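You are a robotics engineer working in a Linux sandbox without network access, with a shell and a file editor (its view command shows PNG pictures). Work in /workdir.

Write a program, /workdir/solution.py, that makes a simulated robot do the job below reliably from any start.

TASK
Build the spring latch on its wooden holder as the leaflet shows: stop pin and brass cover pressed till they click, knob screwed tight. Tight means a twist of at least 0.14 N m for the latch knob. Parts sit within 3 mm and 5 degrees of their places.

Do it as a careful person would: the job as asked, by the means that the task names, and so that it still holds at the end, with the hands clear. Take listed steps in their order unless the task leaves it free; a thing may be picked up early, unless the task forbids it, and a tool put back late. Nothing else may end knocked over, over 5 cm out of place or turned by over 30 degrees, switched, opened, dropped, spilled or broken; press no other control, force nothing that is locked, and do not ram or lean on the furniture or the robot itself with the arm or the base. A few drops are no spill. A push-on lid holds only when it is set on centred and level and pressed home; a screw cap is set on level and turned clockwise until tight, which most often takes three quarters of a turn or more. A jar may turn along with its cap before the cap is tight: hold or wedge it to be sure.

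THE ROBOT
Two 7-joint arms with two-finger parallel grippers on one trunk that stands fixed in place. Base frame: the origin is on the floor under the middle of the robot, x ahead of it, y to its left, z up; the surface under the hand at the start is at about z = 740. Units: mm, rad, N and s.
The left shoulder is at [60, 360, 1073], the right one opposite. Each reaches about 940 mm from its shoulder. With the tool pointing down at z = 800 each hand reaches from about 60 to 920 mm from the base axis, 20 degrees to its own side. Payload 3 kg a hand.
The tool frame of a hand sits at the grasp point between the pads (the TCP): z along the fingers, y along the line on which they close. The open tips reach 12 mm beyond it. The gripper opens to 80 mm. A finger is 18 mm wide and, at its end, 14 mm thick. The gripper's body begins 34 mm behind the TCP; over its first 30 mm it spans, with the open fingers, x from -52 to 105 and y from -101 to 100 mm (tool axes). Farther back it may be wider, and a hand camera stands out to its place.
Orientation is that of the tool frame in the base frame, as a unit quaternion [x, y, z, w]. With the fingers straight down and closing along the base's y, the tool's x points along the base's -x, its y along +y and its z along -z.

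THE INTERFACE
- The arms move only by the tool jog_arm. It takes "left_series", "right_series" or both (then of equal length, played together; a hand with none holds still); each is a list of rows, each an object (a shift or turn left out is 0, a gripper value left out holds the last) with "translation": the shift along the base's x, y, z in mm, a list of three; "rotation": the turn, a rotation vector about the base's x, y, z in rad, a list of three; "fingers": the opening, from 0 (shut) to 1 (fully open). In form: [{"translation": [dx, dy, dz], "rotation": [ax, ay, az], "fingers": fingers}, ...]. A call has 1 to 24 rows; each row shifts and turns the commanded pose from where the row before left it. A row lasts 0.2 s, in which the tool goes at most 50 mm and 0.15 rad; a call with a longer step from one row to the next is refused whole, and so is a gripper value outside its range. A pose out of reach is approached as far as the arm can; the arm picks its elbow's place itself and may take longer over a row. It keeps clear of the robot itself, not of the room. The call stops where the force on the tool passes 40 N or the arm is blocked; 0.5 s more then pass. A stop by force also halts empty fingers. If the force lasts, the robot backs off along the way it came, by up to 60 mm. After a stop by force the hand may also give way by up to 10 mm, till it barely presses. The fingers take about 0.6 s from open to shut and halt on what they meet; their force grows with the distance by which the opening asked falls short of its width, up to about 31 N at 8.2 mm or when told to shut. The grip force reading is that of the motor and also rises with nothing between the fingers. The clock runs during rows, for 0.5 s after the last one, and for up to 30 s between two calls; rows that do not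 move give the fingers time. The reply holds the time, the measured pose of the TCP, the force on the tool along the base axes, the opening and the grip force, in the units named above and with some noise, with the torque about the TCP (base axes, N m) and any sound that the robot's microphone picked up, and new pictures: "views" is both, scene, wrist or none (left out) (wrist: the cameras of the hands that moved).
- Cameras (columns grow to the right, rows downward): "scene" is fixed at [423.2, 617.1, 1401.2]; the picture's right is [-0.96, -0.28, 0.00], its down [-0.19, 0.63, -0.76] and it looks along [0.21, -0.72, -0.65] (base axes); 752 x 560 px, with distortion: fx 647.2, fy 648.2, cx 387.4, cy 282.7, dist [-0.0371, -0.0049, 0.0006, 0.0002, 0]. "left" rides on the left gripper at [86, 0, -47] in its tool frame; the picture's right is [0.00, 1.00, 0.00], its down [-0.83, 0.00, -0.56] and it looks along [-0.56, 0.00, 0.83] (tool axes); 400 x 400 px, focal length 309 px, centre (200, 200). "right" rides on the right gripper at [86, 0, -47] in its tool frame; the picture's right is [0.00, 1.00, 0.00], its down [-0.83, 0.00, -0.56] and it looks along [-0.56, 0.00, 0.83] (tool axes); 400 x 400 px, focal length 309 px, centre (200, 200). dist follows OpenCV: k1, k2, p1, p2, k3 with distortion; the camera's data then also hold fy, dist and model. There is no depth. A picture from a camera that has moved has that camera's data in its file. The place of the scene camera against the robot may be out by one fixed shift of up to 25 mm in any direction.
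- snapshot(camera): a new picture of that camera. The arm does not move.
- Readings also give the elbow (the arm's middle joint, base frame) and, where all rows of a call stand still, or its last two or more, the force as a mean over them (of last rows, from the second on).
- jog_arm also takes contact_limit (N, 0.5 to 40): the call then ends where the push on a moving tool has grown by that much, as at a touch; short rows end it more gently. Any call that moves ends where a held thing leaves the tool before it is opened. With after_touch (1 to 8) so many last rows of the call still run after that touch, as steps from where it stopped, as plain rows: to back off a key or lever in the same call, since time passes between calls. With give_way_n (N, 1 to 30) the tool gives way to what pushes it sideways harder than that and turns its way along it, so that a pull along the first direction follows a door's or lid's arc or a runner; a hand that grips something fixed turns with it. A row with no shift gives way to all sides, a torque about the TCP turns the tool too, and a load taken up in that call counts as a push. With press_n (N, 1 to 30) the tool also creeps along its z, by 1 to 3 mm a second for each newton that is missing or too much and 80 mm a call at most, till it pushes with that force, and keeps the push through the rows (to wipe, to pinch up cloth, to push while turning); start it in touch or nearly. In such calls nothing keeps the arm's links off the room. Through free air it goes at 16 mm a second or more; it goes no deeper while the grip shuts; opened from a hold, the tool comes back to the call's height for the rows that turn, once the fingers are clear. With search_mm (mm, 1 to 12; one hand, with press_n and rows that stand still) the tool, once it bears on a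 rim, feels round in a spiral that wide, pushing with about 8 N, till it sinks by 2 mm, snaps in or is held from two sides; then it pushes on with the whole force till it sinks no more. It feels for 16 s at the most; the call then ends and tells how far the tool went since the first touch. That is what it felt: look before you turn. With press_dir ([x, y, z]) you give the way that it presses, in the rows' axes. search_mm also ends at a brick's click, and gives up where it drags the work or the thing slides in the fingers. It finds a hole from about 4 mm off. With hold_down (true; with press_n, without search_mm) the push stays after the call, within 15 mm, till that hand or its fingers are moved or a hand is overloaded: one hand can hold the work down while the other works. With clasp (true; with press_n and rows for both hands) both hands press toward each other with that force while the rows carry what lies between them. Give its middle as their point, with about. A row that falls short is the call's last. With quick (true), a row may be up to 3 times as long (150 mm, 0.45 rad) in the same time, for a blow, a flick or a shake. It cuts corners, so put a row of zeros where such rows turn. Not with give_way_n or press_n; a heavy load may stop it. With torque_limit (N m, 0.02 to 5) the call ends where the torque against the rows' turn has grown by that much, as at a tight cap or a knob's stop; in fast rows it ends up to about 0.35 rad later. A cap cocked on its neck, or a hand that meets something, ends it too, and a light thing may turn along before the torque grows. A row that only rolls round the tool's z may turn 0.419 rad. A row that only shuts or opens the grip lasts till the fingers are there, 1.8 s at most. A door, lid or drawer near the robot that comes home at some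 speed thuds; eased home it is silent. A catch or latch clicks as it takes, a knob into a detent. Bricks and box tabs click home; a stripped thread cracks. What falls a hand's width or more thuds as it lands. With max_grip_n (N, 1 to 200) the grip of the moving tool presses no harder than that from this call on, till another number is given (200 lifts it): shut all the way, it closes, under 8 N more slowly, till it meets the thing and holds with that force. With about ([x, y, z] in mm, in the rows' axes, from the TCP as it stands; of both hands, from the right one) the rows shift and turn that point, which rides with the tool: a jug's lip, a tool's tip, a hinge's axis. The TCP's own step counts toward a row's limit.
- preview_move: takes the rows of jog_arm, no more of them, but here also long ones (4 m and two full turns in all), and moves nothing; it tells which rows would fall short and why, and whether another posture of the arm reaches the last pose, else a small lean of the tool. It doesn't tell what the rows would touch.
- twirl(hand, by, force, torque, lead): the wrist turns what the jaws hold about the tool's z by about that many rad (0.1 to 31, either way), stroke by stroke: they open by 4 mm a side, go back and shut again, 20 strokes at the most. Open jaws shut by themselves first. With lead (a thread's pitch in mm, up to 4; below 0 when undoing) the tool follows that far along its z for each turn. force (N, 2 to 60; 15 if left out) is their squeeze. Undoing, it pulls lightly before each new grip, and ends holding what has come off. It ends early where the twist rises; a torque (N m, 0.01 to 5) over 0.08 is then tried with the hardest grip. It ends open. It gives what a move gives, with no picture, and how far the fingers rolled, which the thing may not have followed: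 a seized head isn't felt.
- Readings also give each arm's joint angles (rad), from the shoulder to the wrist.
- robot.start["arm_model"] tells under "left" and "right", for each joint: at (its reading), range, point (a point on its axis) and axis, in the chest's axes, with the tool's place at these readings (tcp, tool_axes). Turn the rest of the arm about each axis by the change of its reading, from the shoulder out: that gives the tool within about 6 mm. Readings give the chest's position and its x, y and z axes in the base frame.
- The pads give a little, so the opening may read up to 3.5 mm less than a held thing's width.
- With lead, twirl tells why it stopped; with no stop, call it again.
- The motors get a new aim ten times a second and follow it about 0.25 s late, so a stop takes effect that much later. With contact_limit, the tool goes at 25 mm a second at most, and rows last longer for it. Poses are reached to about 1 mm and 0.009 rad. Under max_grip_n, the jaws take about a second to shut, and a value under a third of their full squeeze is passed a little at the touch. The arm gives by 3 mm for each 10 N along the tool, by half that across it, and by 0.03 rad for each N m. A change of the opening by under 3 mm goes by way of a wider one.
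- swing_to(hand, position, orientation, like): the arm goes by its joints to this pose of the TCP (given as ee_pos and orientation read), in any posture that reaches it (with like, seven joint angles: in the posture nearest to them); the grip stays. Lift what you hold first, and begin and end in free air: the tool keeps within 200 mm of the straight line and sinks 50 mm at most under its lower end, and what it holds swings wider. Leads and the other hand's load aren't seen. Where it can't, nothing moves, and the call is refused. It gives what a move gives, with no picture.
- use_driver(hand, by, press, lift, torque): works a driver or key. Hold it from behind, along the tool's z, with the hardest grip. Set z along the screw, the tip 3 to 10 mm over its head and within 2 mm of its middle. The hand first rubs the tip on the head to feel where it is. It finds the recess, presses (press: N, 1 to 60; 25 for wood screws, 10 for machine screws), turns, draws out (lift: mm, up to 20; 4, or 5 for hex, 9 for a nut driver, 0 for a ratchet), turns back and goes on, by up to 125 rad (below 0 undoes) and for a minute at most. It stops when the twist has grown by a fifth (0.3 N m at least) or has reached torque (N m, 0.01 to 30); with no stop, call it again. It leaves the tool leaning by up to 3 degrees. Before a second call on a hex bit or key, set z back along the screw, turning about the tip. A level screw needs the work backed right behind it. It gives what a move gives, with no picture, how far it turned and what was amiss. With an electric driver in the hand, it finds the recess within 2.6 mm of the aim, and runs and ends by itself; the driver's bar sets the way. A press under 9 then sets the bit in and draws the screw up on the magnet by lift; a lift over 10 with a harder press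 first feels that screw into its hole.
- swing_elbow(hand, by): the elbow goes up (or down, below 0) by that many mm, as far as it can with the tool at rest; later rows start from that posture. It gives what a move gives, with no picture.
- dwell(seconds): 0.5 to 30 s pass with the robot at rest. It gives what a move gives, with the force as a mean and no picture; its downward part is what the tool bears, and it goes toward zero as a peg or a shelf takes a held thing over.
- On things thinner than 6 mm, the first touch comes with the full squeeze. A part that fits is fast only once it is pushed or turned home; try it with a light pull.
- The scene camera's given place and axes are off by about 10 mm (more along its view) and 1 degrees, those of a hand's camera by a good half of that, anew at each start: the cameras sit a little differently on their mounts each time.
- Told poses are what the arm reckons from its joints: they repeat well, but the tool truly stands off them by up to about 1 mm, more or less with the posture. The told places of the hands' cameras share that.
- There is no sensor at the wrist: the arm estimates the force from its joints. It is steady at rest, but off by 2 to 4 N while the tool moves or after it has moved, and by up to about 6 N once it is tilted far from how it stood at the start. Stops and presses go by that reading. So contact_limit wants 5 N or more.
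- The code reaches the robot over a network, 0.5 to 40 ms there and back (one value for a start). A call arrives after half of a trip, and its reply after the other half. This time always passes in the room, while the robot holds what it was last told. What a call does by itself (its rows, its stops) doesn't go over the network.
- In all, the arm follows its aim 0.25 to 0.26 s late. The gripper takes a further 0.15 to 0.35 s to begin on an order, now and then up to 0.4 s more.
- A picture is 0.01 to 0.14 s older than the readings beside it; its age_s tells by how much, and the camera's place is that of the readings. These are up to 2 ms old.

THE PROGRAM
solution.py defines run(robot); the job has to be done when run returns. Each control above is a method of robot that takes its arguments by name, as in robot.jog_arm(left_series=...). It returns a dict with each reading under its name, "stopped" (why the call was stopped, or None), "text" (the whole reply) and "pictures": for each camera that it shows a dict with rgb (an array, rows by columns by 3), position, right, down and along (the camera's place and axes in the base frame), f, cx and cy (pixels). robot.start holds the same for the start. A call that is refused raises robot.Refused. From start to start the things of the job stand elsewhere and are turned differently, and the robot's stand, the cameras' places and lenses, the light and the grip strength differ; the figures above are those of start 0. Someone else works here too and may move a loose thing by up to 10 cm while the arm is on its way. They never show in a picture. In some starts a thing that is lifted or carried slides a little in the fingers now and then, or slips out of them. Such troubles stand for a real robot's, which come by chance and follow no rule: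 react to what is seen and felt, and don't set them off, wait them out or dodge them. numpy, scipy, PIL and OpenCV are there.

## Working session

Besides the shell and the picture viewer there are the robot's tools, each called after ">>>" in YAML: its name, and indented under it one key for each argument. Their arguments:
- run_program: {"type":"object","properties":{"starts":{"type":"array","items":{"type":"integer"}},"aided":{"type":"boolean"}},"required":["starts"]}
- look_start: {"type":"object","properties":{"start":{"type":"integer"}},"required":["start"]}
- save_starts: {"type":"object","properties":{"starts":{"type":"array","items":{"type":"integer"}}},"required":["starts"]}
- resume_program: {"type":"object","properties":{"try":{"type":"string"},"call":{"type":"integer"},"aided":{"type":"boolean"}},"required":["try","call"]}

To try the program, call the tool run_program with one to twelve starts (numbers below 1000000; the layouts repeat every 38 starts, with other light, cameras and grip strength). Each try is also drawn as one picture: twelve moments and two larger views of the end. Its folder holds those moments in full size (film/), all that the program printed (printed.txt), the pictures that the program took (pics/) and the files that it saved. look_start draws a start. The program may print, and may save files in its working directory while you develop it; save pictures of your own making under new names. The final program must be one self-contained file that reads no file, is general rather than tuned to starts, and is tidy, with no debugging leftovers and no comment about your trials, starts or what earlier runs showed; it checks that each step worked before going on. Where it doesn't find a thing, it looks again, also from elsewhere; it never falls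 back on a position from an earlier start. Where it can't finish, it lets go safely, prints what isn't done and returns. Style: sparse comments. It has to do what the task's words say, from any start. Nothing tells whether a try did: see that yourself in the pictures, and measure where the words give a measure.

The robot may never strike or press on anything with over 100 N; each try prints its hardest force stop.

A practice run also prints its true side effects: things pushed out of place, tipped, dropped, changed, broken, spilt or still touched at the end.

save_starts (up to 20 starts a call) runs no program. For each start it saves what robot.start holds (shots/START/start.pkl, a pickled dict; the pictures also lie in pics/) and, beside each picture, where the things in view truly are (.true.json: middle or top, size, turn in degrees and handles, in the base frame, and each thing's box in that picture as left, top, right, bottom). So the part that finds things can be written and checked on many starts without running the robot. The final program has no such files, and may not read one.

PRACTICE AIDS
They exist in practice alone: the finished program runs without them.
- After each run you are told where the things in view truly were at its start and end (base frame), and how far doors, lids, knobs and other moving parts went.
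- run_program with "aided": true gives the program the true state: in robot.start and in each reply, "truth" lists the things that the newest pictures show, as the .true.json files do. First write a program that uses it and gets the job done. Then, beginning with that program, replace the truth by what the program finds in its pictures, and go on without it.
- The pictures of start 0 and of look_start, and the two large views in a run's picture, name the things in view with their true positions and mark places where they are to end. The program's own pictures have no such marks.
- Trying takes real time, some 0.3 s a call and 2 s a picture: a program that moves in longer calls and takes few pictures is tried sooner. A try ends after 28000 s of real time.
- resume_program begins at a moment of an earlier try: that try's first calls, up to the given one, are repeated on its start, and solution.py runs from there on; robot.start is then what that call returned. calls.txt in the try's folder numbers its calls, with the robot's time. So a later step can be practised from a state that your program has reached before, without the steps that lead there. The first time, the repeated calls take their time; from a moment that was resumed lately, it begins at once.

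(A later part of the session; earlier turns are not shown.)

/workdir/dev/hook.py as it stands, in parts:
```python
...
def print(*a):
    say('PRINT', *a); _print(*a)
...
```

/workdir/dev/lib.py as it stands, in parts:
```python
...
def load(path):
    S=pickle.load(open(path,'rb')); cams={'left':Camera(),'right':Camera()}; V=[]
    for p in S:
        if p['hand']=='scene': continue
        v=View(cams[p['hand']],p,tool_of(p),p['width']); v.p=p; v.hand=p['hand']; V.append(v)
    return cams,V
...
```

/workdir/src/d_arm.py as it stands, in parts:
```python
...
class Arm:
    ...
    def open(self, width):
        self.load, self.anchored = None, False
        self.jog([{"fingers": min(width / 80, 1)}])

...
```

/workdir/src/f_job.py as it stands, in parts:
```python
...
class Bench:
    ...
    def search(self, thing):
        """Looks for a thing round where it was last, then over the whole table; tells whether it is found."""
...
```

```bash
cd /workdir && cat src/c_vision.py
```

```text
# ---------------------------------------------------------------- seeing

MOUNT = move(86, 0, -47) @ turn(y=-34.22) @ turn(z=90)
LYING = (20, 20, 0.3, 0.3, 0.3, 20)


def ramp(value, low, high):
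    return np.clip((value - low) / (high - low), 0, 1)


def blur(image, sigma):
    return cv2.GaussianBlur(image, (0, 0), sigma)


def disc(size):
    return cv2.getStructuringElement(cv2.MORPH_ELLIPSE, (2 * int(size / 2) + 1,) * 2)


def sample(image, uv, how=cv2.INTER_LINEAR):
    uv = uv.astype(np.float32)
    return cv2.remap(image, uv[..., 0], uv[..., 1], how, borderMode=cv2.BORDER_REPLICATE)


class Camera:
    """What is learnt about a hand's camera: how it sits on the tool and how it shows the grey of the table."""

    def __init__(self):
        self.mount = MOUNT.copy()
        self.grey = np.full(3, 120, np.float32)


class View:
    def __init__(self, camera, picture, tool, width):
        self.camera, self.tool, self.width = camera, tool, width
        self.rgb = blur(picture["rgb"].astype(np.float32), 0.6)
        self.f, self.mid = picture["f"], np.array([picture["cx"], picture["cy"]]) - 0.5
        self.size = np.array(self.rgb.shape[1::-1])
        self.maps = {}

    @property
    def pose(self):
        return self.tool @ self.camera.mount

    @property
    def scale(self):
        """About how many pixels a mm on the table takes up."""
        return self.f / (1.2 * (self.pose[2, 3] - TABLE))

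    def pixels(self, P):
        return self.f * P[..., :2] / np.maximum(P[..., 2:], 1) + self.mid.astype(P.dtype)

    def within(self, uv, border=2):
        return ((uv > border) & (uv < self.size - 1 - border)).all(-1)

    def ground(self, uv):
        rays = np.c_[(uv - self.mid) / self.f, np.ones(len(uv))] @ self.pose[:3, :3].T
        return self.pose[:3, 3] + rays * (TABLE - self.pose[2, 3]) / np.minimum(rays[:, 2:], -1e-3)

    @cached_property
    def open_sight(self):
        """1 where the fingers don't block the view."""
        mask = np.ones(self.rgb.shape[:2], np.uint8)
        for solid in fingers(round(self.width, 1)).solids:
            uv = self.pixels(apply(inv(self.camera.mount), solid.reshape(-1, 3)))
            cv2.fillConvexPoly(mask, cv2.convexHull(np.round(uv).astype(np.int32)), 0)
        return cv2.erode(mask, np.ones((7, 7), np.uint8)).astype(np.float32)

    def shows(self, P):
        uv = self.pixels(apply(inv(self.pose), P))
        return self.within(uv) & (sample(self.open_sight, uv[None])[0] > 0.5)

    @cached_property
    def gradient(self):
        """The strength of the edge at each pixel, from 0 to 1, and twice the angle of its normal."""
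        image = np.log(self.rgb + 25)
        gx, gy = (cv2.Sobel(image, cv2.CV_32F, *d) / 8 for d in ((1, 0), (0, 1)))
        a, b = (gx * gx - gy * gy).mean(2), 2 * (gx * gy).mean(2)
        return np.hypot(a, b) ** 0.5, np.arctan2(b, a)

    def oriented(self, slack):
        """For eight directions of an edge: how well one within slack pixels runs that way."""
        if slack not in self.maps:
            strength, angle = self.gradient
            strength = ramp(strength, 0.008, 0.03) * ramp(strength / (cv2.dilate(strength, np.ones((3, 3))) + 1e-6), 0.6, 0.9)
            self.maps[slack] = np.stack([
                blur(cv2.dilate((strength * ramp(np.cos(angle - k * np.pi / 4), 0.6, 0.9)).astype(np.float32), disc(slack)), 0.4 * slack)
                for k in range(8)])
        return self.maps[slack]

    @cached_property
    def colours(self):
        """Brightness, redness and yellowness against the table's grey, as logarithms."""
        r, g, b = cv2.split(np.log((blur(self.rgb, 0.7) + 8) / (self.camera.grey + 8)))
        return (r + g) / 2, r - g, g - b

    def material(self, name):
        """How much each pixel looks like that material, from 0 to 1."""
        if name not in self.maps:
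            light, red, yellow = self.colours
            plain = ramp(red + yellow, 0.25, 0.16)

            def above_ground(image, scale):
                small = np.clip(128 + scale * image[::4, ::4], 0, 255).astype(np.uint8)
                ground = cv2.resize(cv2.medianBlur(small, 25), image.shape[::-1]).astype(np.float32)
                return image - (ground - 127.5) / scale

            def textured():
                fine = abs(light - blur(light, 0.4 + 0.7 * self.scale))
                return cv2.morphologyEx(ramp(blur(fine, 1.2 * self.scale), 0.006, 0.016), cv2.MORPH_OPEN, disc(13 * self.scale))

            self.maps[name] = {
                "brass": lambda: ramp(yellow, 0.33, 0.5) * ramp(red, 0.6, 0.45),
                "wood": lambda: ramp(red, 0.04, 0.08) * ramp(yellow, 0.06, 0.12) * ramp(yellow, 0.5, 0.35),
                "dark": lambda: ramp(light, -0.35, -0.6) * plain,
                "steel": lambda: ramp(above_ground(light, 100), 0.02, 0.2) * plain,
                "nylon": lambda: plain * np.maximum(ramp(above_ground(light, 100), 0.1, 0.3) * ramp(red + yellow, -0.03, 0.02),
                                                    ramp(above_ground(red + yellow, 300), 0.02, 0.06)),
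                "coils": lambda: textured() * ramp(blur(light, 2 * self.scale), -1.0, -0.8),
            }[name]().astype(np.float32)
        return self.maps[name]

    def edges(self, shape, pose, reach, others=()):
        """The shape's edge points (camera frame), how the picture's edges move with them, how far off these lie."""
        C = inv(self.pose) @ pose
        index, outline = shape.seen(inv(C)[:3, 3])
        P = apply(C, shape.points[index])
        keep = self.within(self.pixels(P), 3) & (P[:, 2] > 10)
        for other, at in others:
            back = inv(at) @ self.pose
            keep[keep] = ~other.hides(apply(back, P[keep]) if keep.any() else np.zeros((0, 3)), back[:3, 3], 0.5)
        index, outline, P = index[keep], outline[keep], P[keep]
        if not len(index):
            return P, P, np.zeros(0), np.zeros(0), np.zeros(0), outline
        uv = self.pixels(P)
        along = 10 * (self.pixels(P + 0.1 * shape.tangents[index] @ C[:3, :3].T) - uv)
        span = norm(along, axis=1) * shape.length[index]
        along = unit(along)
        normal = along[:, ::-1] * (1, -1)
        steps = np.arange(-reach - 1, reach + 1.01, 0.5)
        line = uv[:, None] + steps[:, None] * normal[:, None]
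        profile = sum(sample(self.rgb, line + k * along[:, None], cv2.INTER_CUBIC) for k in (-1.2, 0, 1.2)) / 3
        slope = norm(profile[:, 2:] - profile[:, :-2], axis=2) / np.sqrt(3)
        slope /= (profile.mean((1, 2))[:, None] + 60) / 180
        peak = (slope[:, 1:-1] >= slope[:, :-2]) & (slope[:, 1:-1] > slope[:, 2:])
        merit = peak * np.minimum(slope[:, 1:-1], 25) * np.exp(-0.5 * (steps[2:-2] / (0.6 * reach)) ** 2)
        i, j = np.arange(len(uv)), merit.argmax(1) + 1
        a, b, c = slope[i, j - 1], slope[i, j], slope[i, j + 1]
        found = merit.max(1) > 0
        offset = found * (steps[j + 1] + 0.25 * (a - c) / np.minimum(a - 2 * b + c, -1e-6))
        pull = self.f / P[:, 2:] * np.c_[normal, -(normal * P[:, :2]).sum(1) / P[:, 2]]
        return P, pull, offset, found * ramp(b, 2, 8), span, outline

    def blockers(self, others=()):
        return [(fingers(round(self.width, 1)), self.tool), *others]

    def match(self, shape, poses, slack, material=None):
        """How well the picture bears out each of many poses, and which share of the shape is in view."""
        C = (inv(self.pose) @ poses).astype(np.float32)
        eye = unit(-np.einsum("nji,nj->ni", C[:, :3, :3], C[:, :3, 3]) - shape.centre)
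        azimuth = np.round(np.degrees(np.arctan2(eye[:, 1], eye[:, 0])) / 15).astype(int) % 24
        elevation = np.round(np.degrees(np.arcsin(np.clip(eye[:, 2], -1, 1))) / 10).astype(int) + 9
        key, maps = azimuth * 19 + elevation, self.oriented(slack)
        score, share = np.zeros(len(poses)), np.zeros(len(poses))
        for k in np.unique(key):
            points, members = shape.template(int(k // 19 * 15), int(k % 19 * 10 - 90)), np.flatnonzero(key == k)
            for n in np.array_split(members, len(members) // 2000 + 1):
                uv = self.pixels(points @ C[n, :3, :3].transpose(0, 2, 1) + C[n, None, :3, 3])
                way = uv[:, 60:120] - uv[:, :60]
                way = np.round(np.arctan2(way[..., 0], -way[..., 1]) * 8 / np.pi).astype(int) % 8
                u, v = (np.clip(uv[..., i] + 0.5, 0, self.size[i] - 1).astype(int) for i in (0, 1))
                seen = self.within(uv) * (self.open_sight[v, u] if material else 1)

                def mean(values, part):
                    return (values * seen[:, part]).sum(1) / np.maximum(seen[:, part].sum(1), 1)

                score[n], share[n] = mean(maps[way, v[:, :60], u[:, :60]], slice(60)), seen[:, :60].mean(1)
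                if material:
                    stuff = self.material(material)[v[:, 120:], u[:, 120:]]
                    score[n] = (score[n] + mean(stuff[:, :30], slice(120, 150)) - mean(stuff[:, 30:], slice(150, 180))) / 2
        return score, share


def twist_rows(P, pull, frame):
    """How edge offsets change with a small shift (mm) and turn (degrees) in the axes of frame."""
    P, pull = apply(inv(frame), P), pull @ frame[:3, :3]
    return np.c_[pull, np.radians(np.cross(P, pull))]


def robust_step(rows, offsets, weights, reach, spread, drift):
    stiff = 1 / np.asarray(spread, float) ** 2
    step = np.zeros(len(stiff))
    for scale in (reach, reach / 2, reach / 3, reach / 4):
        w = weights / (1 + ((offsets - rows @ step) / scale) ** 2) ** 2
        step = np.linalg.solve((rows.T * w) @ rows + np.diag(stiff), (rows.T * w) @ offsets - stiff * drift)
    return step


def fit(shape, pose, views, spread=LYING, reaches=(5, 3, 2, 2), others=(), axes=np.eye(4)):
    """Moves the pose onto the edges in the views; spread says how far it may be off along and about the axes."""
    drift = np.zeros(6)
    for reach in reaches:
        frame = axes.copy()
        frame[:3, 3] = apply(pose, shape.centre)
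        found = [(view, view.edges(shape, pose, reach, view.blockers(others))) for view in views]
        rows = np.vstack([twist_rows(e[0], e[1], inv(view.pose) @ frame) for view, e in found])
        offsets, weights = (np.concatenate(c) for c in zip(*((e[2], e[3] * np.minimum(e[4] / 3, 1)) for _, e in found)))
        step = robust_step(rows, offsets, weights, reach, spread, drift)
        drift += step
        pose = frame @ nudge(step) @ inv(frame) @ pose
    return pose


def support(shape, pose, view, others=()):
    """The share of the shape's edges that the picture shows, and their length in pixels."""
    _, _, offset, strength, span, outline = view.edges(shape, pose, 2, view.blockers(others))
    weight = span * np.where(outline, 1, 0.5)
    return (weight * strength * ramp(abs(offset), 1.5, 0.7)).sum() / (weight.sum() + 1e-9), span.sum()


def slid(shape, pose, view, others, span):
    """The pose shifted along its own x to where the edges across that axis agree best with the view."""
    def merit(x):
        _, pull, offset, strength, length, _ = view.edges(shape, pose @ move(x), 2, view.blockers(others))
        across = abs(unit(pull) @ (inv(view.pose) @ pose)[:3, 0])
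        return (length * across * (strength * ramp(abs(offset), 2, 0.5) - 0.4)).sum() - 0.3 * abs(x)

    return pose @ move(max(np.arange(-span, span + 0.1, 0.5), key=merit))


def shifted(pose, **spans):
    """The pose shifted over a grid; each span is (half its width, its step)."""
    grid = np.meshgrid(*(np.arange(-spans[a][0], spans[a][0] + 1e-6, spans[a][1]) if a in spans else [0] for a in "xyz"))
    poses = np.tile(pose, (grid[0].size, 1, 1))
    poses[:, :3, 3] += np.stack([g.ravel() for g in grid], 1)
    return poses


def calibrate(camera, views, sights=(), holder=None, reaches=(6, 4, 3, 2, 2)):
    """Fits the camera's mount to the fingers in the views and, with sights of the holder, to that too."""
    for reach in reaches:
        rows, offsets, weights = [], [], []
        for view, on_holder in [(v, False) for v in views] + [(v, True) for v in sights]:
            thing = (HOLDER.shape, holder, reach, view.blockers()) if on_holder else (fingers(view.width), view.tool, reach)
            P, pull, offset, strength, _, _ = view.edges(*thing)
            own = twist_rows(P, pull, inv(view.pose) @ holder) if on_holder else np.zeros((len(P), 6))
            rows.append(np.c_[-twist_rows(P, pull, np.eye(4)), own])
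            offsets.append(offset)
            weights.append(strength if on_holder else strength / len(views))
        off = inv(MOUNT) @ camera.mount
        spread = (10, 10, 10) + ((0.6,) * 3 if sights else (0.02,) * 3) + (20, 20, 1, 0.05, 0.05, 20)
        step = robust_step(np.vstack(rows), np.concatenate(offsets), np.concatenate(weights), reach, spread,
                           np.r_[off[:3, 3], rotvec(off), np.zeros(6)])
        camera.mount = camera.mount @ nudge(step)
        holder = holder @ nudge(step[6:]) if sights else holder
    return holder


def find_mount(camera, views):
    """The fingers are what stays put in pictures taken from different places with the same opening."""
    view, hand = copy.copy(views[0]), fingers(views[0].width)
    view.maps = {5: np.min([v.oriented(5) for v in views if abs(v.width - view.width) < 1], 0)}
    tried = []
    for depth in range(-28, 32, 4):
        camera.mount = MOUNT @ move(z=depth)
        shifts = shifted(np.eye(4), x=(18, 1), y=(18, 1))
        score, share = view.match(hand, view.pose @ shifts @ inv(camera.mount), 5)
        camera.mount = camera.mount @ inv(shifts[(score * np.minimum(share, 0.2)).argmax()])
        calibrate(camera, views, reaches=(8, 5, 3, 2))
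        found = [v.edges(fingers(v.width), v.tool, 2) for v in views]
        tried.append((np.concatenate([e[3] * (abs(e[2]) < 1) for e in found]).mean(), camera.mount))
    quality, camera.mount = max(tried, key=lambda t: t[0])
    return quality


def find_grey(camera, views):
    spots = np.array([(x, y, TABLE) for x in range(540, 760, 4) for y in range(-150, 250, 4)], float)
    camera.grey = np.median(np.vstack([sample(v.rgb, v.pixels(apply(inv(v.pose), spots))[None])[0][v.shows(spots)]
                                       for v in views]), 0)


def rate(kind, pose, view, others=()):
    """How sure the view is of the thing at this pose (0 to 1), and how much that view counts."""
    edges, length = support(kind.shape, pose, view, others)
    if not length:
        return 0.0, 0.0
    plain, share = view.match(kind.shape, pose[None], 2)
    both, share = view.match(kind.shape, pose[None], 2, kind.material)
    trust = 0.2 if kind is SPRING else 0.5
    return trust * edges + (1 - trust) * (2 * both[0] - plain[0]), length * share[0] ** 2


def certainty(kind, pose, views, others=()):
    """Like rate, over several views; clear edges do where shade or the background spoil the colours."""
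    sure, weight = np.array([rate(kind, pose, view, others) for view in views]).T
    edges = np.array([support(kind.shape, pose, view, others)[0] for view in views])
    return np.maximum(sure, edges - 0.25) @ weight / (weight.sum() + 1e-9)


def guesses(kind, view, ground, count):
    """The likeliest poses of the thing in one view; ground(points) tells how high it would lie, or NaN."""
    shape, eye = kind.shape, view.pose[:3, 3]
    slack = int(np.clip(5 * view.scale, 5, 11))
    stuff = blur(view.material(kind.material), slack / 2)
    around = cv2.blur(stuff, (int(shape.radius * slack * 0.6) + 20,) * 2)
    grid = shifted(move(*eye[:2], TABLE), x=(400, 4), y=(400, 4))[:, :3, 3]
    grid[:, 2] = ground(grid)
    grid = grid[norm(grid - eye, axis=1) < 1.75 * (eye[2] - TABLE)]
    found = []
    for rest in kind.rests[:1] if kind is BAR else kind.rests:
        uv = view.pixels(apply(inv(view.pose), grid + apply(rest, shape.centre)))
        inside = np.flatnonzero(view.within(uv))
        if not len(inside):
            continue
        spots = grid[inside[(sample(stuff, uv[None, inside])[0] > 0.2) & (sample(around, uv[None, inside])[0] < 0.8)]]
        turns = np.array([turn(z=a) @ rest for a in kind.yaws(rest, min(300 / shape.radius, 15))
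                          if a < 180 or len(variants(kind, rest)) == 1 or abs(rest[2, 2]) < 0.5])
        poses = np.repeat(turns[None], len(spots), 0)
        poses[:, :, :3, 3] += spots[:, None]
        poses = poses.reshape(-1, 4, 4)
        score, share = view.match(shape, poses, slack, kind.material)
        score *= np.minimum(1, share / 0.7)
        for _ in range(count if len(poses) else 0):
            best = score.argmax()
            if score[best] > 0.33:
                found.append((score[best], poses[best]))
            score[norm(poses[:, :2, 3] - poses[best, :2, 3], axis=1) < max(12, shape.radius / 2)] = 0
    return [pose for _, pose in sorted(found, key=lambda f: -f[0])[:count + len(kind.rests) - 1]]


def variants(kind, pose):
    """The pose and those with the same outline."""
    turns = [np.eye(4), FLIP] if kind in (PLATE, COVER, BAR, BOARD) else [np.eye(4)]
    turns += [T @ turn(x=90) for T in turns] if kind is BAR else []
    return [pose @ T for T in turns]


def pitted(view, pose):
    """Above 0 where the view shows the bar's holes as dark spots on its top, below 0 where it shows plain steel."""
    P = apply(pose, [(x + d, y, 6 * np.sign(pose[2, 2])) for x in (-67.9, 17.4) for d in range(-14, 15) for y in (-1, 1)])
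    light = sample(view.colours[0], view.pixels(apply(inv(view.pose), P))[None])[0].reshape(2, -1, 2).mean(2)
    dip = np.minimum(light[:, :-12], light[:, 12:]) - light[:, 6:-6]
    return (dip.max(1) - 0.12) @ view.shows(P).reshape(2, -1).all(1)


def best_variant(kind, sightings, others=()):
    """Which of the variants the (view, pose) pairs bear out best."""
    def merit(view, pose):
        share, length = support(kind.shape, pose, view, others)
        if kind is BAR:
            return pitted(view, pose) if abs(pose[2, 2]) > 0.5 else share / 100 - 0.1
        return (share - 0.4) * length

    return np.sum([[merit(view, variant) for variant in variants(kind, pose)] for view, pose in sightings], 0).argmax()


def look_for(kind, views, ground, count=2, least=0.35):
    """Places of the thing on the table as (certainty, pose), the surest first."""
    shape, found = kind.shape, []
    for view in views:
        for guess in guesses(kind, view, ground, count):
            pose = fit(shape, guess, [view], (4, 4, 0.2, 0.03, 0.03, 10), (5, 3, 2))
            if rate(kind, pose, view)[0] < least:
                continue
            witnesses = [v for v in views if v is view or v.shows(apply(pose, shape.corners)).mean() > 0.6]
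            fitted = [(v, pose if v is view else fit(shape, pose, [v], (1.5, 1.5, 0.2, 0.03, 0.03, 1), (3, 2))) for v in witnesses]
            i = best_variant(kind, fitted)
            sure, weight = np.array([rate(kind, variants(kind, p)[i], v) for v, p in fitted]).T
            found.append((sure @ weight ** 2 / (weight @ weight + 1e-9), variants(kind, pose)[i]))
    kept = []
    for sure, pose in sorted(found, key=lambda f: -f[0]):
        if all(norm(apply(pose, shape.centre) - apply(p, shape.centre)) > max(11, shape.radius / 2) for _, p in kept):
            kept.append((sure, pose))
    return kept


def bedded(kind, pose, floor):
    """The pose with the thing laid flat and onto the floor, as far as it nearly is so."""
    if kind.axis:
        pose = min((pose @ turn(**{kind.axis: a}) for a in np.arange(0, 180, 0.5)), key=lambda T: abs(T[2, 1]))
    centre, tip = apply(pose, kind.shape.centre), kind.tip(pose)
    if norm(tip) < 2 + 70 / kind.shape.radius:
        pose = about(centre, turn(*tip)) @ pose
    height = lowest(kind.shape, pose) - floor(centre[None])[0]
    sunk = TABLE - lowest(kind.shape, pose)
    return move(z=-height if abs(height) < 3 else sunk * (sunk > -3)) @ pose


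def resolve(kind, guess, floor, views, others=()):
    """Poses near the guess as (certainty, pose), however the thing leans and whatever it lies on; the surest first."""
    shape, random, n = kind.shape, np.random.default_rng(0), 24000

    def jolted(poses, mm, degrees):
        jolts = np.tile(np.eye(4), (len(poses), 1, 1))
        jolts[:, :3, :3] = Rotation.from_rotvec(random.normal(size=(len(poses), 3)) * degrees, degrees=True).as_matrix()
        centres = (poses @ np.r_[shape.centre, 1])[:, :3]
        jolts[:, :3, 3] = centres - (jolts[:, :3, :3] @ centres[..., None])[..., 0] + random.normal(size=centres.shape) * mm
        return jolts @ poses

    def score(poses, slack):
        return sum(merit * np.minimum(1, share / 0.6) for merit, share in (v.match(shape, poses, slack, kind.material) for v in views))

    centre, span = apply(guess, shape.centre), 7 + shape.radius / 6
    poses = move(*centre[:2]) @ np.array(kind.rests)[random.integers(len(kind.rests), size=n)]
    askew = np.arange(n)[:, None] % 3 > 0
    poses = jolted(jolted(poses, (span, span, 0), (0, 0, 180)), 0, askew * (1, 1, 0) * min(25, 700 / shape.radius))
    poses[:, 2, 3] += askew[:, 0] * random.uniform(-22, 22, n) + floor((poses @ np.r_[shape.centre, 1])[:, :3]) - lowest(shape, poses)
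    poses[:, 2, 3] += np.maximum(TABLE - lowest(shape, poses), 0)
    poses = np.vstack([guess[None], poses[np.argsort(-score(poses, 11))[:79]]])
    for slack, mm, keep in ((11, 4, 80), (11, 3, 60), (7, 2.5, 50), (7, 2, 40), (5, 1.5, 30), (5, 1, 24), (3, 0.7, 16)):
        brood = jolted(np.repeat(poses, 60, 0), mm, 60 * mm / shape.radius)
        brood[::60] = poses
        brood[:, 2, 3] += np.maximum(TABLE - lowest(shape, brood), 0)
        merit = score(brood, slack).reshape(-1, 60)
        poses = brood[np.arange(len(poses)) * 60 + merit.argmax(1)][np.argsort(-merit.max(1))[:keep]]
    found = []
    for pose in (guess, *poses):
        pose = bedded(kind, fit(shape, pose, views, (3, 3, 3, 6, 6, 6), (4, 3, 2), others), floor)
        pose = fit(shape, pose, views, (2, 2, 0.05, 0.03, 0.03, 3), (3, 2), others)
        pose = variants(kind, pose)[best_variant(kind, [(view, pose) for view in views], others)]
        found.append((certainty(kind, pose, views, others) + 0.04 * (norm(kind.tip(pose)) < 1), pose))
    return sorted(found, key=lambda f: -f[0])


def seen_at(views, P, image):
    """The mean of image(view) at the points P over the views that show them; NaN where none does."""
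    flat, total, count = P.reshape(-1, 3), 0, 0
    for view in views:
        uv = view.pixels(apply(inv(view.pose), flat))
        u, v = np.clip(uv + 0.5, 0, view.size - 1).astype(int).T
        shown = view.within(uv) * view.open_sight[v, u]
        total, count = total + shown * image(view)[v, u], count + shown
    return np.where(count > 0, total / np.maximum(count, 1), np.nan).reshape(P.shape[:-1])


def find_tape(views):
    """The y of the yellow line that bounds the work place on the left."""
    ys = np.arange(100.0, 600, 2)
    P = np.array([[(x, y, TABLE) for x in range(520, 800, 5)] for y in ys])
    yellow = np.nan_to_num(seen_at(views, P, lambda v: v.material("brass"))).mean(1)
    yellow = np.convolve(yellow, np.ones(7) / 7, "same")
    return ys[yellow.argmax()] if yellow.max() > 0.4 else 450.0


def find_leaflet(views, tape):
    """The leaflet: a bright page that begins along a straight foot, to the right of the tape."""
    def best(poses, inside, outside):
        a, b = (seen_at(views, P @ poses[:, :3, :3].transpose(0, 2, 1) + poses[:, None, :3, 3], lambda v: v.colours[0])
                for P in (inside, outside))
        return poses[np.nan_to_num(np.clip(a - b, -0.1, 0.25)).sum(1).argmax()]

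    foot = np.c_[np.arange(-200, 201, 10), np.zeros((41, 2))]
    sides = np.array([(x, 0.51 * z, z) for x in (-1, 1) for z in range(6, 60, 6)])
    pose = best(np.vstack([shifted(move(870, tape - y, TABLE) @ turn(z=a), x=(170, 3))
                           for a in np.arange(-105, -74, 1.5) for y in range(200, 460, 40)]), foot + (0, 3, 7), foot - (0, 7, 0))
    return best(np.array([pose @ move(x, y) @ turn(z=a) for x in range(-81, 82, 3) for y in range(-12, 5, 2) for a in (-2, -1, 0, 1, 2)]),
                np.vstack([foot + (0, 2, 5), sides * (206, 1, 1)]), np.vstack([foot - (0, 3, 0), sides * (215, 1, 1)]))
```

```bash
cd /workdir && cat dev/hook.py dev/watch.py dev/drop.py dev/st.py dev/lg.sh dev/build.py | head -260
```

```text
# ===== development hook =====
import pickle, base64, time, traceback, sys
np.set_printoptions(suppress=True, precision=1, linewidth=220, legacy='1.25')
LOG = []; JOB = [None]; CALLS = [0]; OUT = []
_print = print
def say(*a):
    OUT.append(' '.join(str(x) for x in a))
def print(*a):
    say('PRINT', *a); _print(*a)
def d6(a, b):
    T = inv(a) @ b
    return np.r_[T[:3, 3], rotvec(T)]
def state():
    return [(t.kind.name, None if t.pose is None else t.pose.copy(), t.sure, t.placed) for t in JOB[0].table.things]
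def flush():
    for e in LOG:
        if 'things' not in e:
            e['things'] = state(); e['mount'] = e.pop('camera').mount.copy()
class Spy:
    def __init__(s, r): s.r = r; s.start = r.start; s.Refused = r.Refused
    def __getattr__(s, name):
        f = getattr(s.r, name)
        def call(**k):
            flush()
            try:
                o = f(**k)
            except s.r.Refused as e:
                say('   REFUSED', name, e); raise
            finally:
                CALLS[0] += 1
            if name != 'preview_move':
                side = k.get('hand') or ('left' if 'left_series' in k else 'right')
                opt = {a[:6]: b for a, b in k.items() if not a.endswith('series') and a not in ('views', 'press_dir', 'hand')}
                extra = {a: b for a, b in o.items() if not a.startswith(('left', 'right', 'chest', 'stopped')) and a not in ('stops so far', 'text', 'pictures', 'clock', 'stopped', 'truth', 'arm_model')}
                if opt or extra or o['stopped']:
                    J = JOB[0]; H = J.holder.pose if J.holder.sure else np.eye(4)
                    say(f'      #{CALLS[0]} {name[:5]} {side[0]}', opt, apply(inv(H), o[side + '_ee_pos']), 'F', H[:3, :3].T @ o[side + '_force'], 'w', o[side + '_width'], extra or '', (o['stopped'] or '').split('):')[-1][:30])
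            elif 'fall short' in o['text']: say('      preview:', o['text'][:200].replace('\n', ' '))
            if o.get('truth'): s.truth = o['truth']
            return o
        return call
_view = Arm.view
def view(self, picture):
    v = _view(self, picture)
    fr = sys._getframe(1); fr = fr.f_back if fr.f_code.co_name in ('look', '<listcomp>') else fr
    v.n = len(LOG)
    LOG.append(dict(tag=fr.f_code.co_name, call=CALLS[0], side=self.side, camera=self.camera, grey=self.camera.grey, tool=v.tool, width=v.width,
                    pic=dict(rgb=picture['rgb'], f=picture['f'], cx=picture['cx'], cy=picture['cy']),
                    load=self.load and JOB[0].table.things.index(self.load), truth=self.readings.get('truth')))
    return v
Arm.view = view
def watch(cls, name, after, before=lambda *a, **k: None):
    if not hasattr(cls, name): return
    f = getattr(cls, name)
    def g(*a, **k):
        b = before(*a, **k); r = f(*a, **k); after(b, r, *a, **k); return r
    setattr(cls, name, g)
_init = Setback.__init__
def _sb(self, *a): say('  SETBACK', f'#{CALLS[0]}', *a); _init(self, *a)
Setback.__init__ = _sb
exec(WATCH)
_attempt = Job.attempt; STEP = [-1]; STATES = {}
def attempt(self, step):
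    STEP[0] += 1; n = STEP[0]
    if RESUME and n < RESUME['n']: return
    def logged():
        say(f'== step {n} at call {CALLS[0]} clock {self.readings["clock"]}')
        st = dict(n=n, call=CALLS[0], things=state(), cams=[(a.camera.mount.copy(), a.camera.grey) for a in self.arms], tape=self.tape, leaflet=self.leaflet,
                     start={k: self.robot.start[k] for k in ('arm_model', 'chest position')}, bounds=self.table.bounds)
        STATES[next(k for k in range(n, 999, 10) if k not in STATES)] = st
        if n > LAST: raise SystemExit
        step()
    t = time.process_time(); _attempt(self, logged); say(f'   cpu {time.process_time() - t:.0f}')
Job.attempt = attempt
_jinit = Job.__init__
def jinit(self, robot):
    _jinit(self, robot); JOB[0] = self
    if RESUME:
        R = RESUME; CALLS[0] = R['call']
        for t, (_, p, s, pl) in zip(self.table.things, R['things']): t.pose, t.sure, t.placed = p, s, pl
        for a, (m, g) in zip(self.arms, R['cams']): a.camera.mount, a.camera.grey = m, g
        self.tape, self.leaflet = R['tape'], R['leaflet']
        self.table.walls = [(LEAFLET.shape, self.leaflet), (NEIGHBOUR, move(y=self.tape, z=TABLE))]
        self.table.bounds = R.get('bounds', (np.array([450., -250]), np.array([800., 300])))
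Job.__init__ = jinit
_run = run
def run(robot):
    spy = Spy(robot)
    if RESUME: spy.start = {**RESUME['start'], **robot.start}
    try:
        _run(spy)
    except SystemExit:
        pass
    except BaseException:
        say(traceback.format_exc()[-700:]); _print(traceback.format_exc()[-100:])
    flush(); say(f'== end call {CALLS[0]} clock {JOB[0].readings["clock"]} cpu {time.process_time():.0f}')
    pickle.dump(dict(log=LOG, states=STATES), open('log.pkl', 'wb')); open('log.txt', 'w').write('\n'.join(OUT) + '\n')
def _pl(b, r, J, here, goal):
    t = here.thing
    say('  plan', t.kind.name, t.centre, 'tilt', round(np.degrees(np.arccos(np.clip(t.pose[2, 2], -1, 1)))), r and (round(r.cost, 1), r.arm.side, 'lean', lean_of(r.take)[:2], lean_of(r.leave)[:2], 'yaw', round(yaw_of(r.take @ DOWN)), round(yaw_of(r.leave @ DOWN)), 'open', r.opening, 'skew', rotvec(r.skew), 'at', r.grip[:3, 3], 'to', r.leave[:3, 3]))
watch(Job, 'choose', _pl)
watch(Job, 'see_load', lambda b, r, J, a, v, *x, **k: (abs(a.in_hand - b).max() > 1e-6 or rate(a.load.kind, a.load.pose, v)[0] < .4) and say(f'    v{v.n} load moved', d6(np.eye(4), a.in_hand @ inv(b)), 'rate %.2f' % rate(a.load.kind, a.load.pose, v)[0]), lambda J, a, v, *x, **k: a.in_hand.copy())
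watch(Job, 'see_work', lambda b, r, J, v, base: (norm(d6(b[0], J.holder.pose)[:3]) > .7 or norm(d6(b[1], base.pose)[:3]) > .7) and say(f'    v{v.n} holder moved', d6(b[0], J.holder.pose)[[0, 1, 2, 5]], 'base', d6(b[1], base.pose)[[0, 1, 2, 5]], 'sup %.2f %.2f' % tuple(support(t.shape, t.pose, v, J.others(t))[0] for t in (J.holder, base))), lambda J, v, base: (J.holder.pose.copy(), base.pose.copy()))
watch(Job, 'hover', lambda b, r, J, a, base, place, h: say('    hover leave', apply(inv(J.holder.pose), r[:3, 3])))
watch(Job, 'lower', lambda b, r, J, a, leave, *x, **k: say('    lowered', round(r, 1), 'off', J.holder.pose[:3, :3].T @ (a.pose[:3, 3] - leave[:3, 3])))
watch(Job, 'take', lambda b, r, J, t, p, **k: say('    take', t.kind.name, r, 'moved', d6(b, t.pose if not r else p.arm.taken_at)[[0, 1, 2, 5]], 'rates', RATES[:]), lambda J, t, p, **k: (RATES.clear(), p.take @ inv(p.grip @ p.skew))[1])
_support = support
def support(shape, pose, v, others=()):
    r = _support(shape, pose, v, others); fr = sys._getframe(1)
    if fr.f_code.co_name == 'verify':
        t = fr.f_locals['thing']; say(f'  VERIFY v{v.n}', t.kind.name, d6(t.pose, pose), 'sup %.2f %d' % r)
    return r
watch(Job, 'inspect', lambda b, r, J, t, g: say('  inspect', t.kind.name, t.sure, t.centre if t.sure else apply(g, t.shape.centre), 'tilt', t.sure and round(np.degrees(np.arccos(np.clip(t.pose[2, 2], -1, 1)))), f'v{len(LOG) - 1}', 'tip', t.sure and round(norm(t.kind.tip(t.pose))), 'res', RES[:]), lambda *a: RES.clear())
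RES = []; _resolve = resolve
def resolve(kind, *a):
    r = _resolve(kind, *a); RES.append((round(r[0][0], 2), *apply(r[0][1], kind.shape.centre).round().astype(int).tolist())); return r
watch(Job, 'tug', lambda b, r, J, t: say('  NOTE tug', t.kind.name, r, t.centre - b), lambda J, t: t.centre)
watch(Job, 'shift', lambda b, r, J, t, *a, **k: say('  shift', t.kind.name, r, t.centre))
watch(Job, 'doubt', lambda b, r, J, v: [say('  doubt', t.kind.name, f'v{len(LOG) - 1}') for t, s in zip(J.kit, b) if s and not t.sure], lambda J, v: [t.sure for t in J.kit])
watch(Bench, 'tune', lambda b, r, J, a, v: say('  tune', a.side, d6(MOUNT, a.camera.mount).round(2), J.holder.pose[:3, 3], round(yaw_of(J.holder.pose), 2)))
watch(Bench, 'take_stock', lambda b, r, J, *a, **k: say('  stock', *[f'{t.kind.name}:{t.centre.round().astype(int) if t.sure else None}' for t, s in zip(J.kit, b) if not s]), lambda J, *a, **k: [t.sure for t in J.kit])
RATES = []; _cert = certainty
def certainty(*a):
    r = _cert(*a)
    if sys._getframe(1).f_code.co_name == 'reach': RATES.append(round(r, 2))
    return r

_hover0 = Job.hover; DROPPED = set(); RNG = []
def _hover(self, arm, base, place, heights):
    t = arm.load
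    if not RNG: RNG.append(np.random.default_rng(int(abs(self.kit[4].centre[0]) * 10 + self.readings['clock'] * 10)))
    if id(t) not in DROPPED and t.kind.name in WHICH and base.kind is not BOARD and not any(a.anchored for a in self.arms):
        DROPPED.add(id(t)); r = RNG[0]
        spot = apply(self.holder.pose, (r.uniform(-80, 80), r.uniform(-55, 55), 0))
        d = unit((spot - arm.pose[:3, 3]) * (1, 1, 0))
        tool = base.pose @ place @ inv(arm.in_hand); tool[:2, 3] = (spot - 20 * d)[:2]
        tool = about(tool[:3, 3], turn(z=r.uniform(-25, 25))) @ tool
        self.go(arm, self.table.raised(move(z=-50) @ tool, t, arm.in_hand))
        say('  NOTE drop', t.kind.name, apply(inv(self.holder.pose), spot)[:2].round())
        rows = [{'translation': (25 * d).tolist()} for _ in range(3)]; rows[0]['fingers'] = min(1, (arm.width + 14) / 80)
        arm.jog(rows); arm.jog([STILL] * 2); arm.jog([{'fingers': 0}]); arm.jog([STILL] * 2)
    return _hover0(self, arm, base, place, heights)
Job.hover = _hover
_steady0 = Job.steady
def _steady(self, arm, bar, plate):
    left = self.arms[0]
    if id(left.load) not in DROPPED and 'stop pin' in WHICH: self.hover(left, bar, inv(bar.pose) @ left.pose @ left.in_hand, (30,))
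    return _steady0(self, arm, bar, plate)
Job.steady = _steady
WHICH = ('plate', 'guide', 'spring', 'bar', 'stop pin', 'cover', 'knob')
exec(open('/workdir/dev/g1.py').read())
class Rb: start={'chest position':[0,0,1073],'arm_model':{'left':{'point':[[60,360,0]]},'right':{'point':[[60,-360,0]]}}}
def job(run,n):
    R=getlog(run)['states'][n]; J=Job(Rb)
    for t,(_,p,s,pl) in zip(J.table.things,R['things']): t.pose,t.sure,t.placed=p,s,pl
    J.tape,J.leaflet=R['tape'],R['leaflet']; J.table.walls=[(LEAFLET.shape,J.leaflet),(NEIGHBOUR,move(y=J.tape,z=TABLE))]; J.table.bounds=R['bounds']
    return J
#!/bin/bash
# lg.sh RUNDIR STEP [n] [jog]
F='holder moved|load moved \[[-0. ]*\]'; [ -z "$4" ] && F="$F|#[0-9]+ (jog|twirl)"
awk "/== step $2/,0" /workdir/runs/$1/log.txt | grep -vE "$F" | sed -E "s/  */ /g; s/array|np.float64|jog_a|[()',]//g; s/\[ /[/g; s/skew \[0. 0. 0.\]//; s/the force on the tool changed/STOP/; s/-0\. /0. /g" | cut -c1-175 | head -${3:-30}
# usage: build.py final | [last=N] [resume=RUN:step]
import sys,glob,pickle,base64
src=''.join(open(f).read() for f in sorted(glob.glob('/workdir/src/*.py')))
a=dict(x.split('=') for x in sys.argv[1:] if '=' in x)
if 'final' not in sys.argv:
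    R='None'
    if 'resume' in a:
        run,n=a['resume'].split(':'); d=glob.glob(f'/workdir/runs/{run}*')[0]
        st=pickle.load(open(d+'/log.pkl','rb'))['states'][int(n)]
        R=f"__import__('pickle').loads(__import__('base64').b64decode({base64.b64encode(pickle.dumps(st))!r}))"
        print('try',d.split('/')[-1],'call',st['call'])
    src+=f"\nRESUME={R}\nLAST={a.get('last',99)}\nWATCH={open('/workdir/dev/watch.py').read()!r}\n"
    if 'extra' in a: src+=open(a['extra']).read()
    src+=open('/workdir/dev/hook.py').read()
compile(src,'solution.py','exec')
open('/workdir/solution.py','w').write(src)
```

```bash
cd /workdir && cat > dev/sp.py <<'EOF'
import glob,re,sys
for d in sorted(glob.glob('runs/0[2-9][0-9]_*/log.txt')):
    t=open(d).read()
    m=re.search(r'== step 4.*?(== step 5|== end)',t,re.S)
    if not m or int(d[5:8])<30: continue
    s=m.group(0)
    i=s.rfind('hover leave')
    L=[l for l in s[i:].split('\n') if "'contac': 6" in l]
    out=[]
    for l in L:
        p=re.search(r'\} \[([^\]]*)\]',l).group(1).split()
        out.append((p[0],p[2],'S' if 'force' in l else '-'))
    v=re.findall(r'VERIFY v\d+ spring \[([^\]]*)\]',s)
    if len(out)>2: print(d[5:-8], ' '.join(f'{a}/{b}{c}' for a,b,c in out), 'drop %.1f'%(float(out[0][1])-float(out[-1][1])), 'V', ' '.join(v[-1].split()) if v else '')
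EOF
python dev/sp.py | cut -c1-150 | tail -45; grep -h "preview" runs/040_start3/log.txt | cut -c1-220 | sort | uniq -c | sort -rn | head -5; grep -c "preview:" runs/03*/log.txt runs/040*/log.txt | grep -v ":0"
```

```text
036_start1 -0.8/47.1S -10.6/50.1S -9.1/43.9S drop 3.2 V -0.2 -0.1 0. -0.1 0.2 0.2
036_start11 -1.5/47.8S -10.1/50.6S -8.7/44.4- drop 3.4 V 0.3 0.5 0. 0.1 0.8 -0.7
036_start18 -4./47.3S -13./49.8S -11.6/44.4S drop 2.9 V 0.1 -0. 0.8 0.7 0.3 0.5
036_start25 -5./48.S -12.8/50.9S -11.3/44.7- drop 3.3 V -0. 0.3 0.4 0.2 -0. -0.6
036_start5 -0.9/47.1S -8.8/49.9S -7./43.8- drop 3.3 V -0.2 0.1 0.8 0.7 1.5 0.2
037_start10 -3.6/45.9S -12./48.5S -10.5/42.8- drop 3.1 V 
037_start25 -1.8/48.S -11.2/50.4S -9.5/44.5- drop 3.5 V 0. -0.3 0.5 0.5 0. -0.9
037_start4 -1.6/46.3S -9.5/49.3S -7.5/43.1S drop 3.2 V -1.2 -0.5 1. 1. 1.3 0.1
037_start5 -1./46.5S -9.7/49.5S -8.3/43.5- drop 3.0 V 0.3 0.3 0.2 -0.1 1.1 -0.6
037_start9 -1.4/46.7S -9.5/50.S -7.7/43.8- drop 2.9 V -1.6 0.1 1.5 1.2 0.6 0.7
038_start12 -3./46.3S -13.4/48.5S -12.4/42.9- drop 3.4 V -0.8 0.2 1.5 -1.1 0.9 -0.6
038_start13 -1.3/47.8S -10.9/51.2S -10.1/45.2- drop 2.6 V -0.3 0.1 1.3 -0.1 0.8 0.3
038_start14 -2.2/47.3S -10.6/50.3S -9.6/43.9- drop 3.4 V -0.5 0.7 0.3 0.2 0.9 1.2
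038_start15 -2.7/47.S -13.8/49.8S -12.3/44.3- drop 2.7 V -0. -0.2 -0.1 -0. 0.4 0.7
038_start17 -3.2/47.9S -11.8/50.S -10.7/44.4S drop 3.5 V -1. 0.2 1. -0.8 0.6 0.2
038_start19 6.9/47.5S -1.2/50.2S -0.1/45.2- drop 2.3 V -0.1 0.1 -0.3 0.1 0.9 -0.
038_start20 0./46.4S -9.5/49.2S -8.5/43.5- drop 2.9 V 0. 0.2 -0.1 0. 0.6 -0.4
038_start21 -3.4/47.6S -12.7/50.4S -12.2/44.2- drop 3.4 V -0.3 0.1 1.2 0.1 0.5 0.1
040_start0 1.6/67.4S -15.7/70.6- 7.8/33.8- drop 33.6 V 
040_start11 -1.7/47.5S -8.5/50.4S -7./44.6S drop 2.9 V -1.2 0.1 0.8 -1.1 0.9 -0.1
040_start12 8.7/46.6S -1.3/49.6S -1./43.2S drop 3.4 V 0.4 -0.5 -0.3 0.3 1.4 -1.
040_start20 11.5/47.4S 3.2/50.2S 4.7/47.2S 3.8/47.1S 5.3/46.3S drop 1.1 V -0.7 -0.3 0.5 -0.2 0.1 -1.3
     15       preview: right hand would fall short: row 3, 4, 6, 7 (row 3: joint 1, 2 at its end (1 is at the shoulder); short by 37.0 mm and 0.0 rad; another posture of the arm reaches the last pose)
     15       preview: right hand would fall short: row 3, 4 (row 3: joint 1, 2 at its end (1 is at the shoulder); short by 37.0 mm and 0.0 rad; another posture of the arm reaches the last pose)
      5       preview: right hand would fall short: row 7, 8, 10, 11 (row 7: joint 1, 2 at its end (1 is at the shoulder); short by 28.0 mm and 0.0 rad; another posture of the arm reaches the last pose)
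      5       preview: right hand would fall short: row 7, 8 (row 7: joint 1, 2 at its end (1 is at the shoulder); short by 28.0 mm and 0.0 rad; another posture of the arm reaches the last pose)
      5       preview: right hand would fall short: row 6, 7, 9, 10 (row 6: joint 1, 2 at its end (1 is at the shoulder); short by 50.0 mm and 0.0 rad; another posture of the arm reaches the last pose)
runs/040_start3/log.txt:144
```

```bash
cd /workdir && grep -nE "^== step|NOTE|SETBACK" runs/040_start3/log.txt | head -24; grep -n -m3 -B6 "preview:" runs/040_start3/log.txt | cut -c1-200 | head -30; head -c 600 runs/040_start3/calls.txt; python - <<'EOF'
import pickle,glob
s=pickle.load(open(sorted(glob.glob('shots/*/start.pkl'))[0],'rb'))
for side in ('left','right'):
    m=s['arm_model'][side]; print(side, m['at'], m['range'], m['axis'])
EOF
```

```text
1:== step 0 at call 0 clock 0.0
6:== step 1 at call 20 clock 54.1
11:  NOTE drop plate [-72.  38.]
12:  SETBACK #39 the plate slipped out of the fingers
13:== step 1 at call 41 clock 111.1
34:== step 2 at call 102 clock 207.9
39:  NOTE drop guide [44. 31.]
40:  SETBACK #121 the guide slipped out of the fingers
41:== step 2 at call 123 clock 235.1
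75:== step 3 at call 199 clock 347.4
80:  NOTE drop guide [19. 37.]
81:  SETBACK #220 the guide slipped out of the fingers
82:== step 3 at call 222 clock 375.5
114:== step 4 at call 307 clock 499.0
119:  NOTE drop spring [39. 52.]
120:  SETBACK #327 the spring slipped out of the fingers
121:== step 4 at call 329 clock 527.9
144:  NOTE tug spring False [0. 0. 0.]
145:  SETBACK #358 the spring couldn't be taken
146:== step 4 at call 360 clock 561.2
169:  NOTE tug spring False [0. 0. 0.]
170:  SETBACK #385 the spring couldn't be taken
171:== step 4 at call 387 clock 593.6
194:  NOTE tug spring False [0. 0. 0.]
119-  NOTE drop spring [39. 52.]
120-  SETBACK #327 the spring slipped out of the fingers
121-== step 4 at call 329 clock 527.9
122-  stock spring:[810 -66 751]
123-  inspect spring True [812.9 -67.3 751. ] tilt 0 v89 tip 0 res [(0.77, 813, -67, 751)]
124-  plan spring [812.9 -67.3 751. ] tilt 0 None
125:      preview: right hand would fall short: row 3, 4 (row 3: joint 1, 2 at its end (1 is at the shoulder); short by 37.0 mm and 0.0 rad; another posture of the arm reaches the last pose)
126:      preview: right hand would fall short: row 3, 4 (row 3: joint 1, 2 at its end (1 is at the shoulder); short by 37.0 mm and 0.0 rad; another posture of the arm reaches the last pose)
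127:      preview: right hand would fall short: row 3, 4 (row 3: joint 1, 2 at its end (1 is at the shoulder); short by 37.0 mm and 0.0 rad; another posture of the arm reaches the last pose)
1 2.3 s jog_arm
2 4.5 s jog_arm
3 6.8 s jog_arm
4 8.9 s jog_arm
5 18.8 s jog_arm
6 21.5 s jog_arm
7 22.3 s jog_arm
8 25.6 s jog_arm
9 26.3 s jog_arm
10 31.7 s jog_arm
11 32.8 s jog_arm
12 33.5 s jog_arm
13 38.7 s jog_arm
14 42.1 s jog_arm
15 42.9 s jog_arm
16 46.2 s jog_arm
17 46.9 s jog_arm
18 52.3 s jog_arm
19 53.4 s jog_arm
20 54.1 s jog_arm
21 87.4 s jog_arm
22 87.5 s preview_move
23 91.5 s jog_arm
24 92.6 s jog_arm
25 93.4 s jog_arm
26 94.6 s jog_arm
27 95.3 s jog_arm
28 97.8 s jog_arm
29 98.9 s jog_arm
30 99.6 s jog_arm
31 100.3 s jog_arm
32 101.5 s jog_arm
33 102.4 s jog_arm
34 104.2 s left [0.21502, 0.05829, 0.10577, 2.00189, -0.00698, 1.0821, 0.32376] [[-2.86234, 2.86234], [-1.72788, 1.72788], [-2.86234, 2.86234], [0.10472, 3.03687], [-2.86234, 2.86234], [-0.57596, 3.12414], [-3.64774, 2.07694]] [[0.0, 0.0, -1.0], [0.2133, 0.977, 0.0], [-0.0569, 0.0124, -0.9983], [0.3151, 0.9491, -0.0062], [-0.8369, 0.2809, 0.4698], [0.3182, 0.948, 0.0], [0.0002, -0.0001, 1.0]]
right [0.12252, -0.20595, 0.11903, 2.29127, 0.02793, 1.0554, 0.22532] [[-2.86234, 2.86234], [-1.72788, 1.72788], [-2.86234, 2.86234], [0.10472, 3.03687], [-2.86234, 2.86234], [-0.57596, 3.12414], [-3.64774, 2.07694]] [[0.0, 0.0, 1.0], [-0.1222, 0.9925, 0.0], [-0.2029, -0.025, 0.9789], [-0.2368, 0.9713, -0.0243], [0.8479, 0.1944, -0.4933], [-0.2235, 0.9747, 0.0], [-0.0004, -0.0001, -1.0]]
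```

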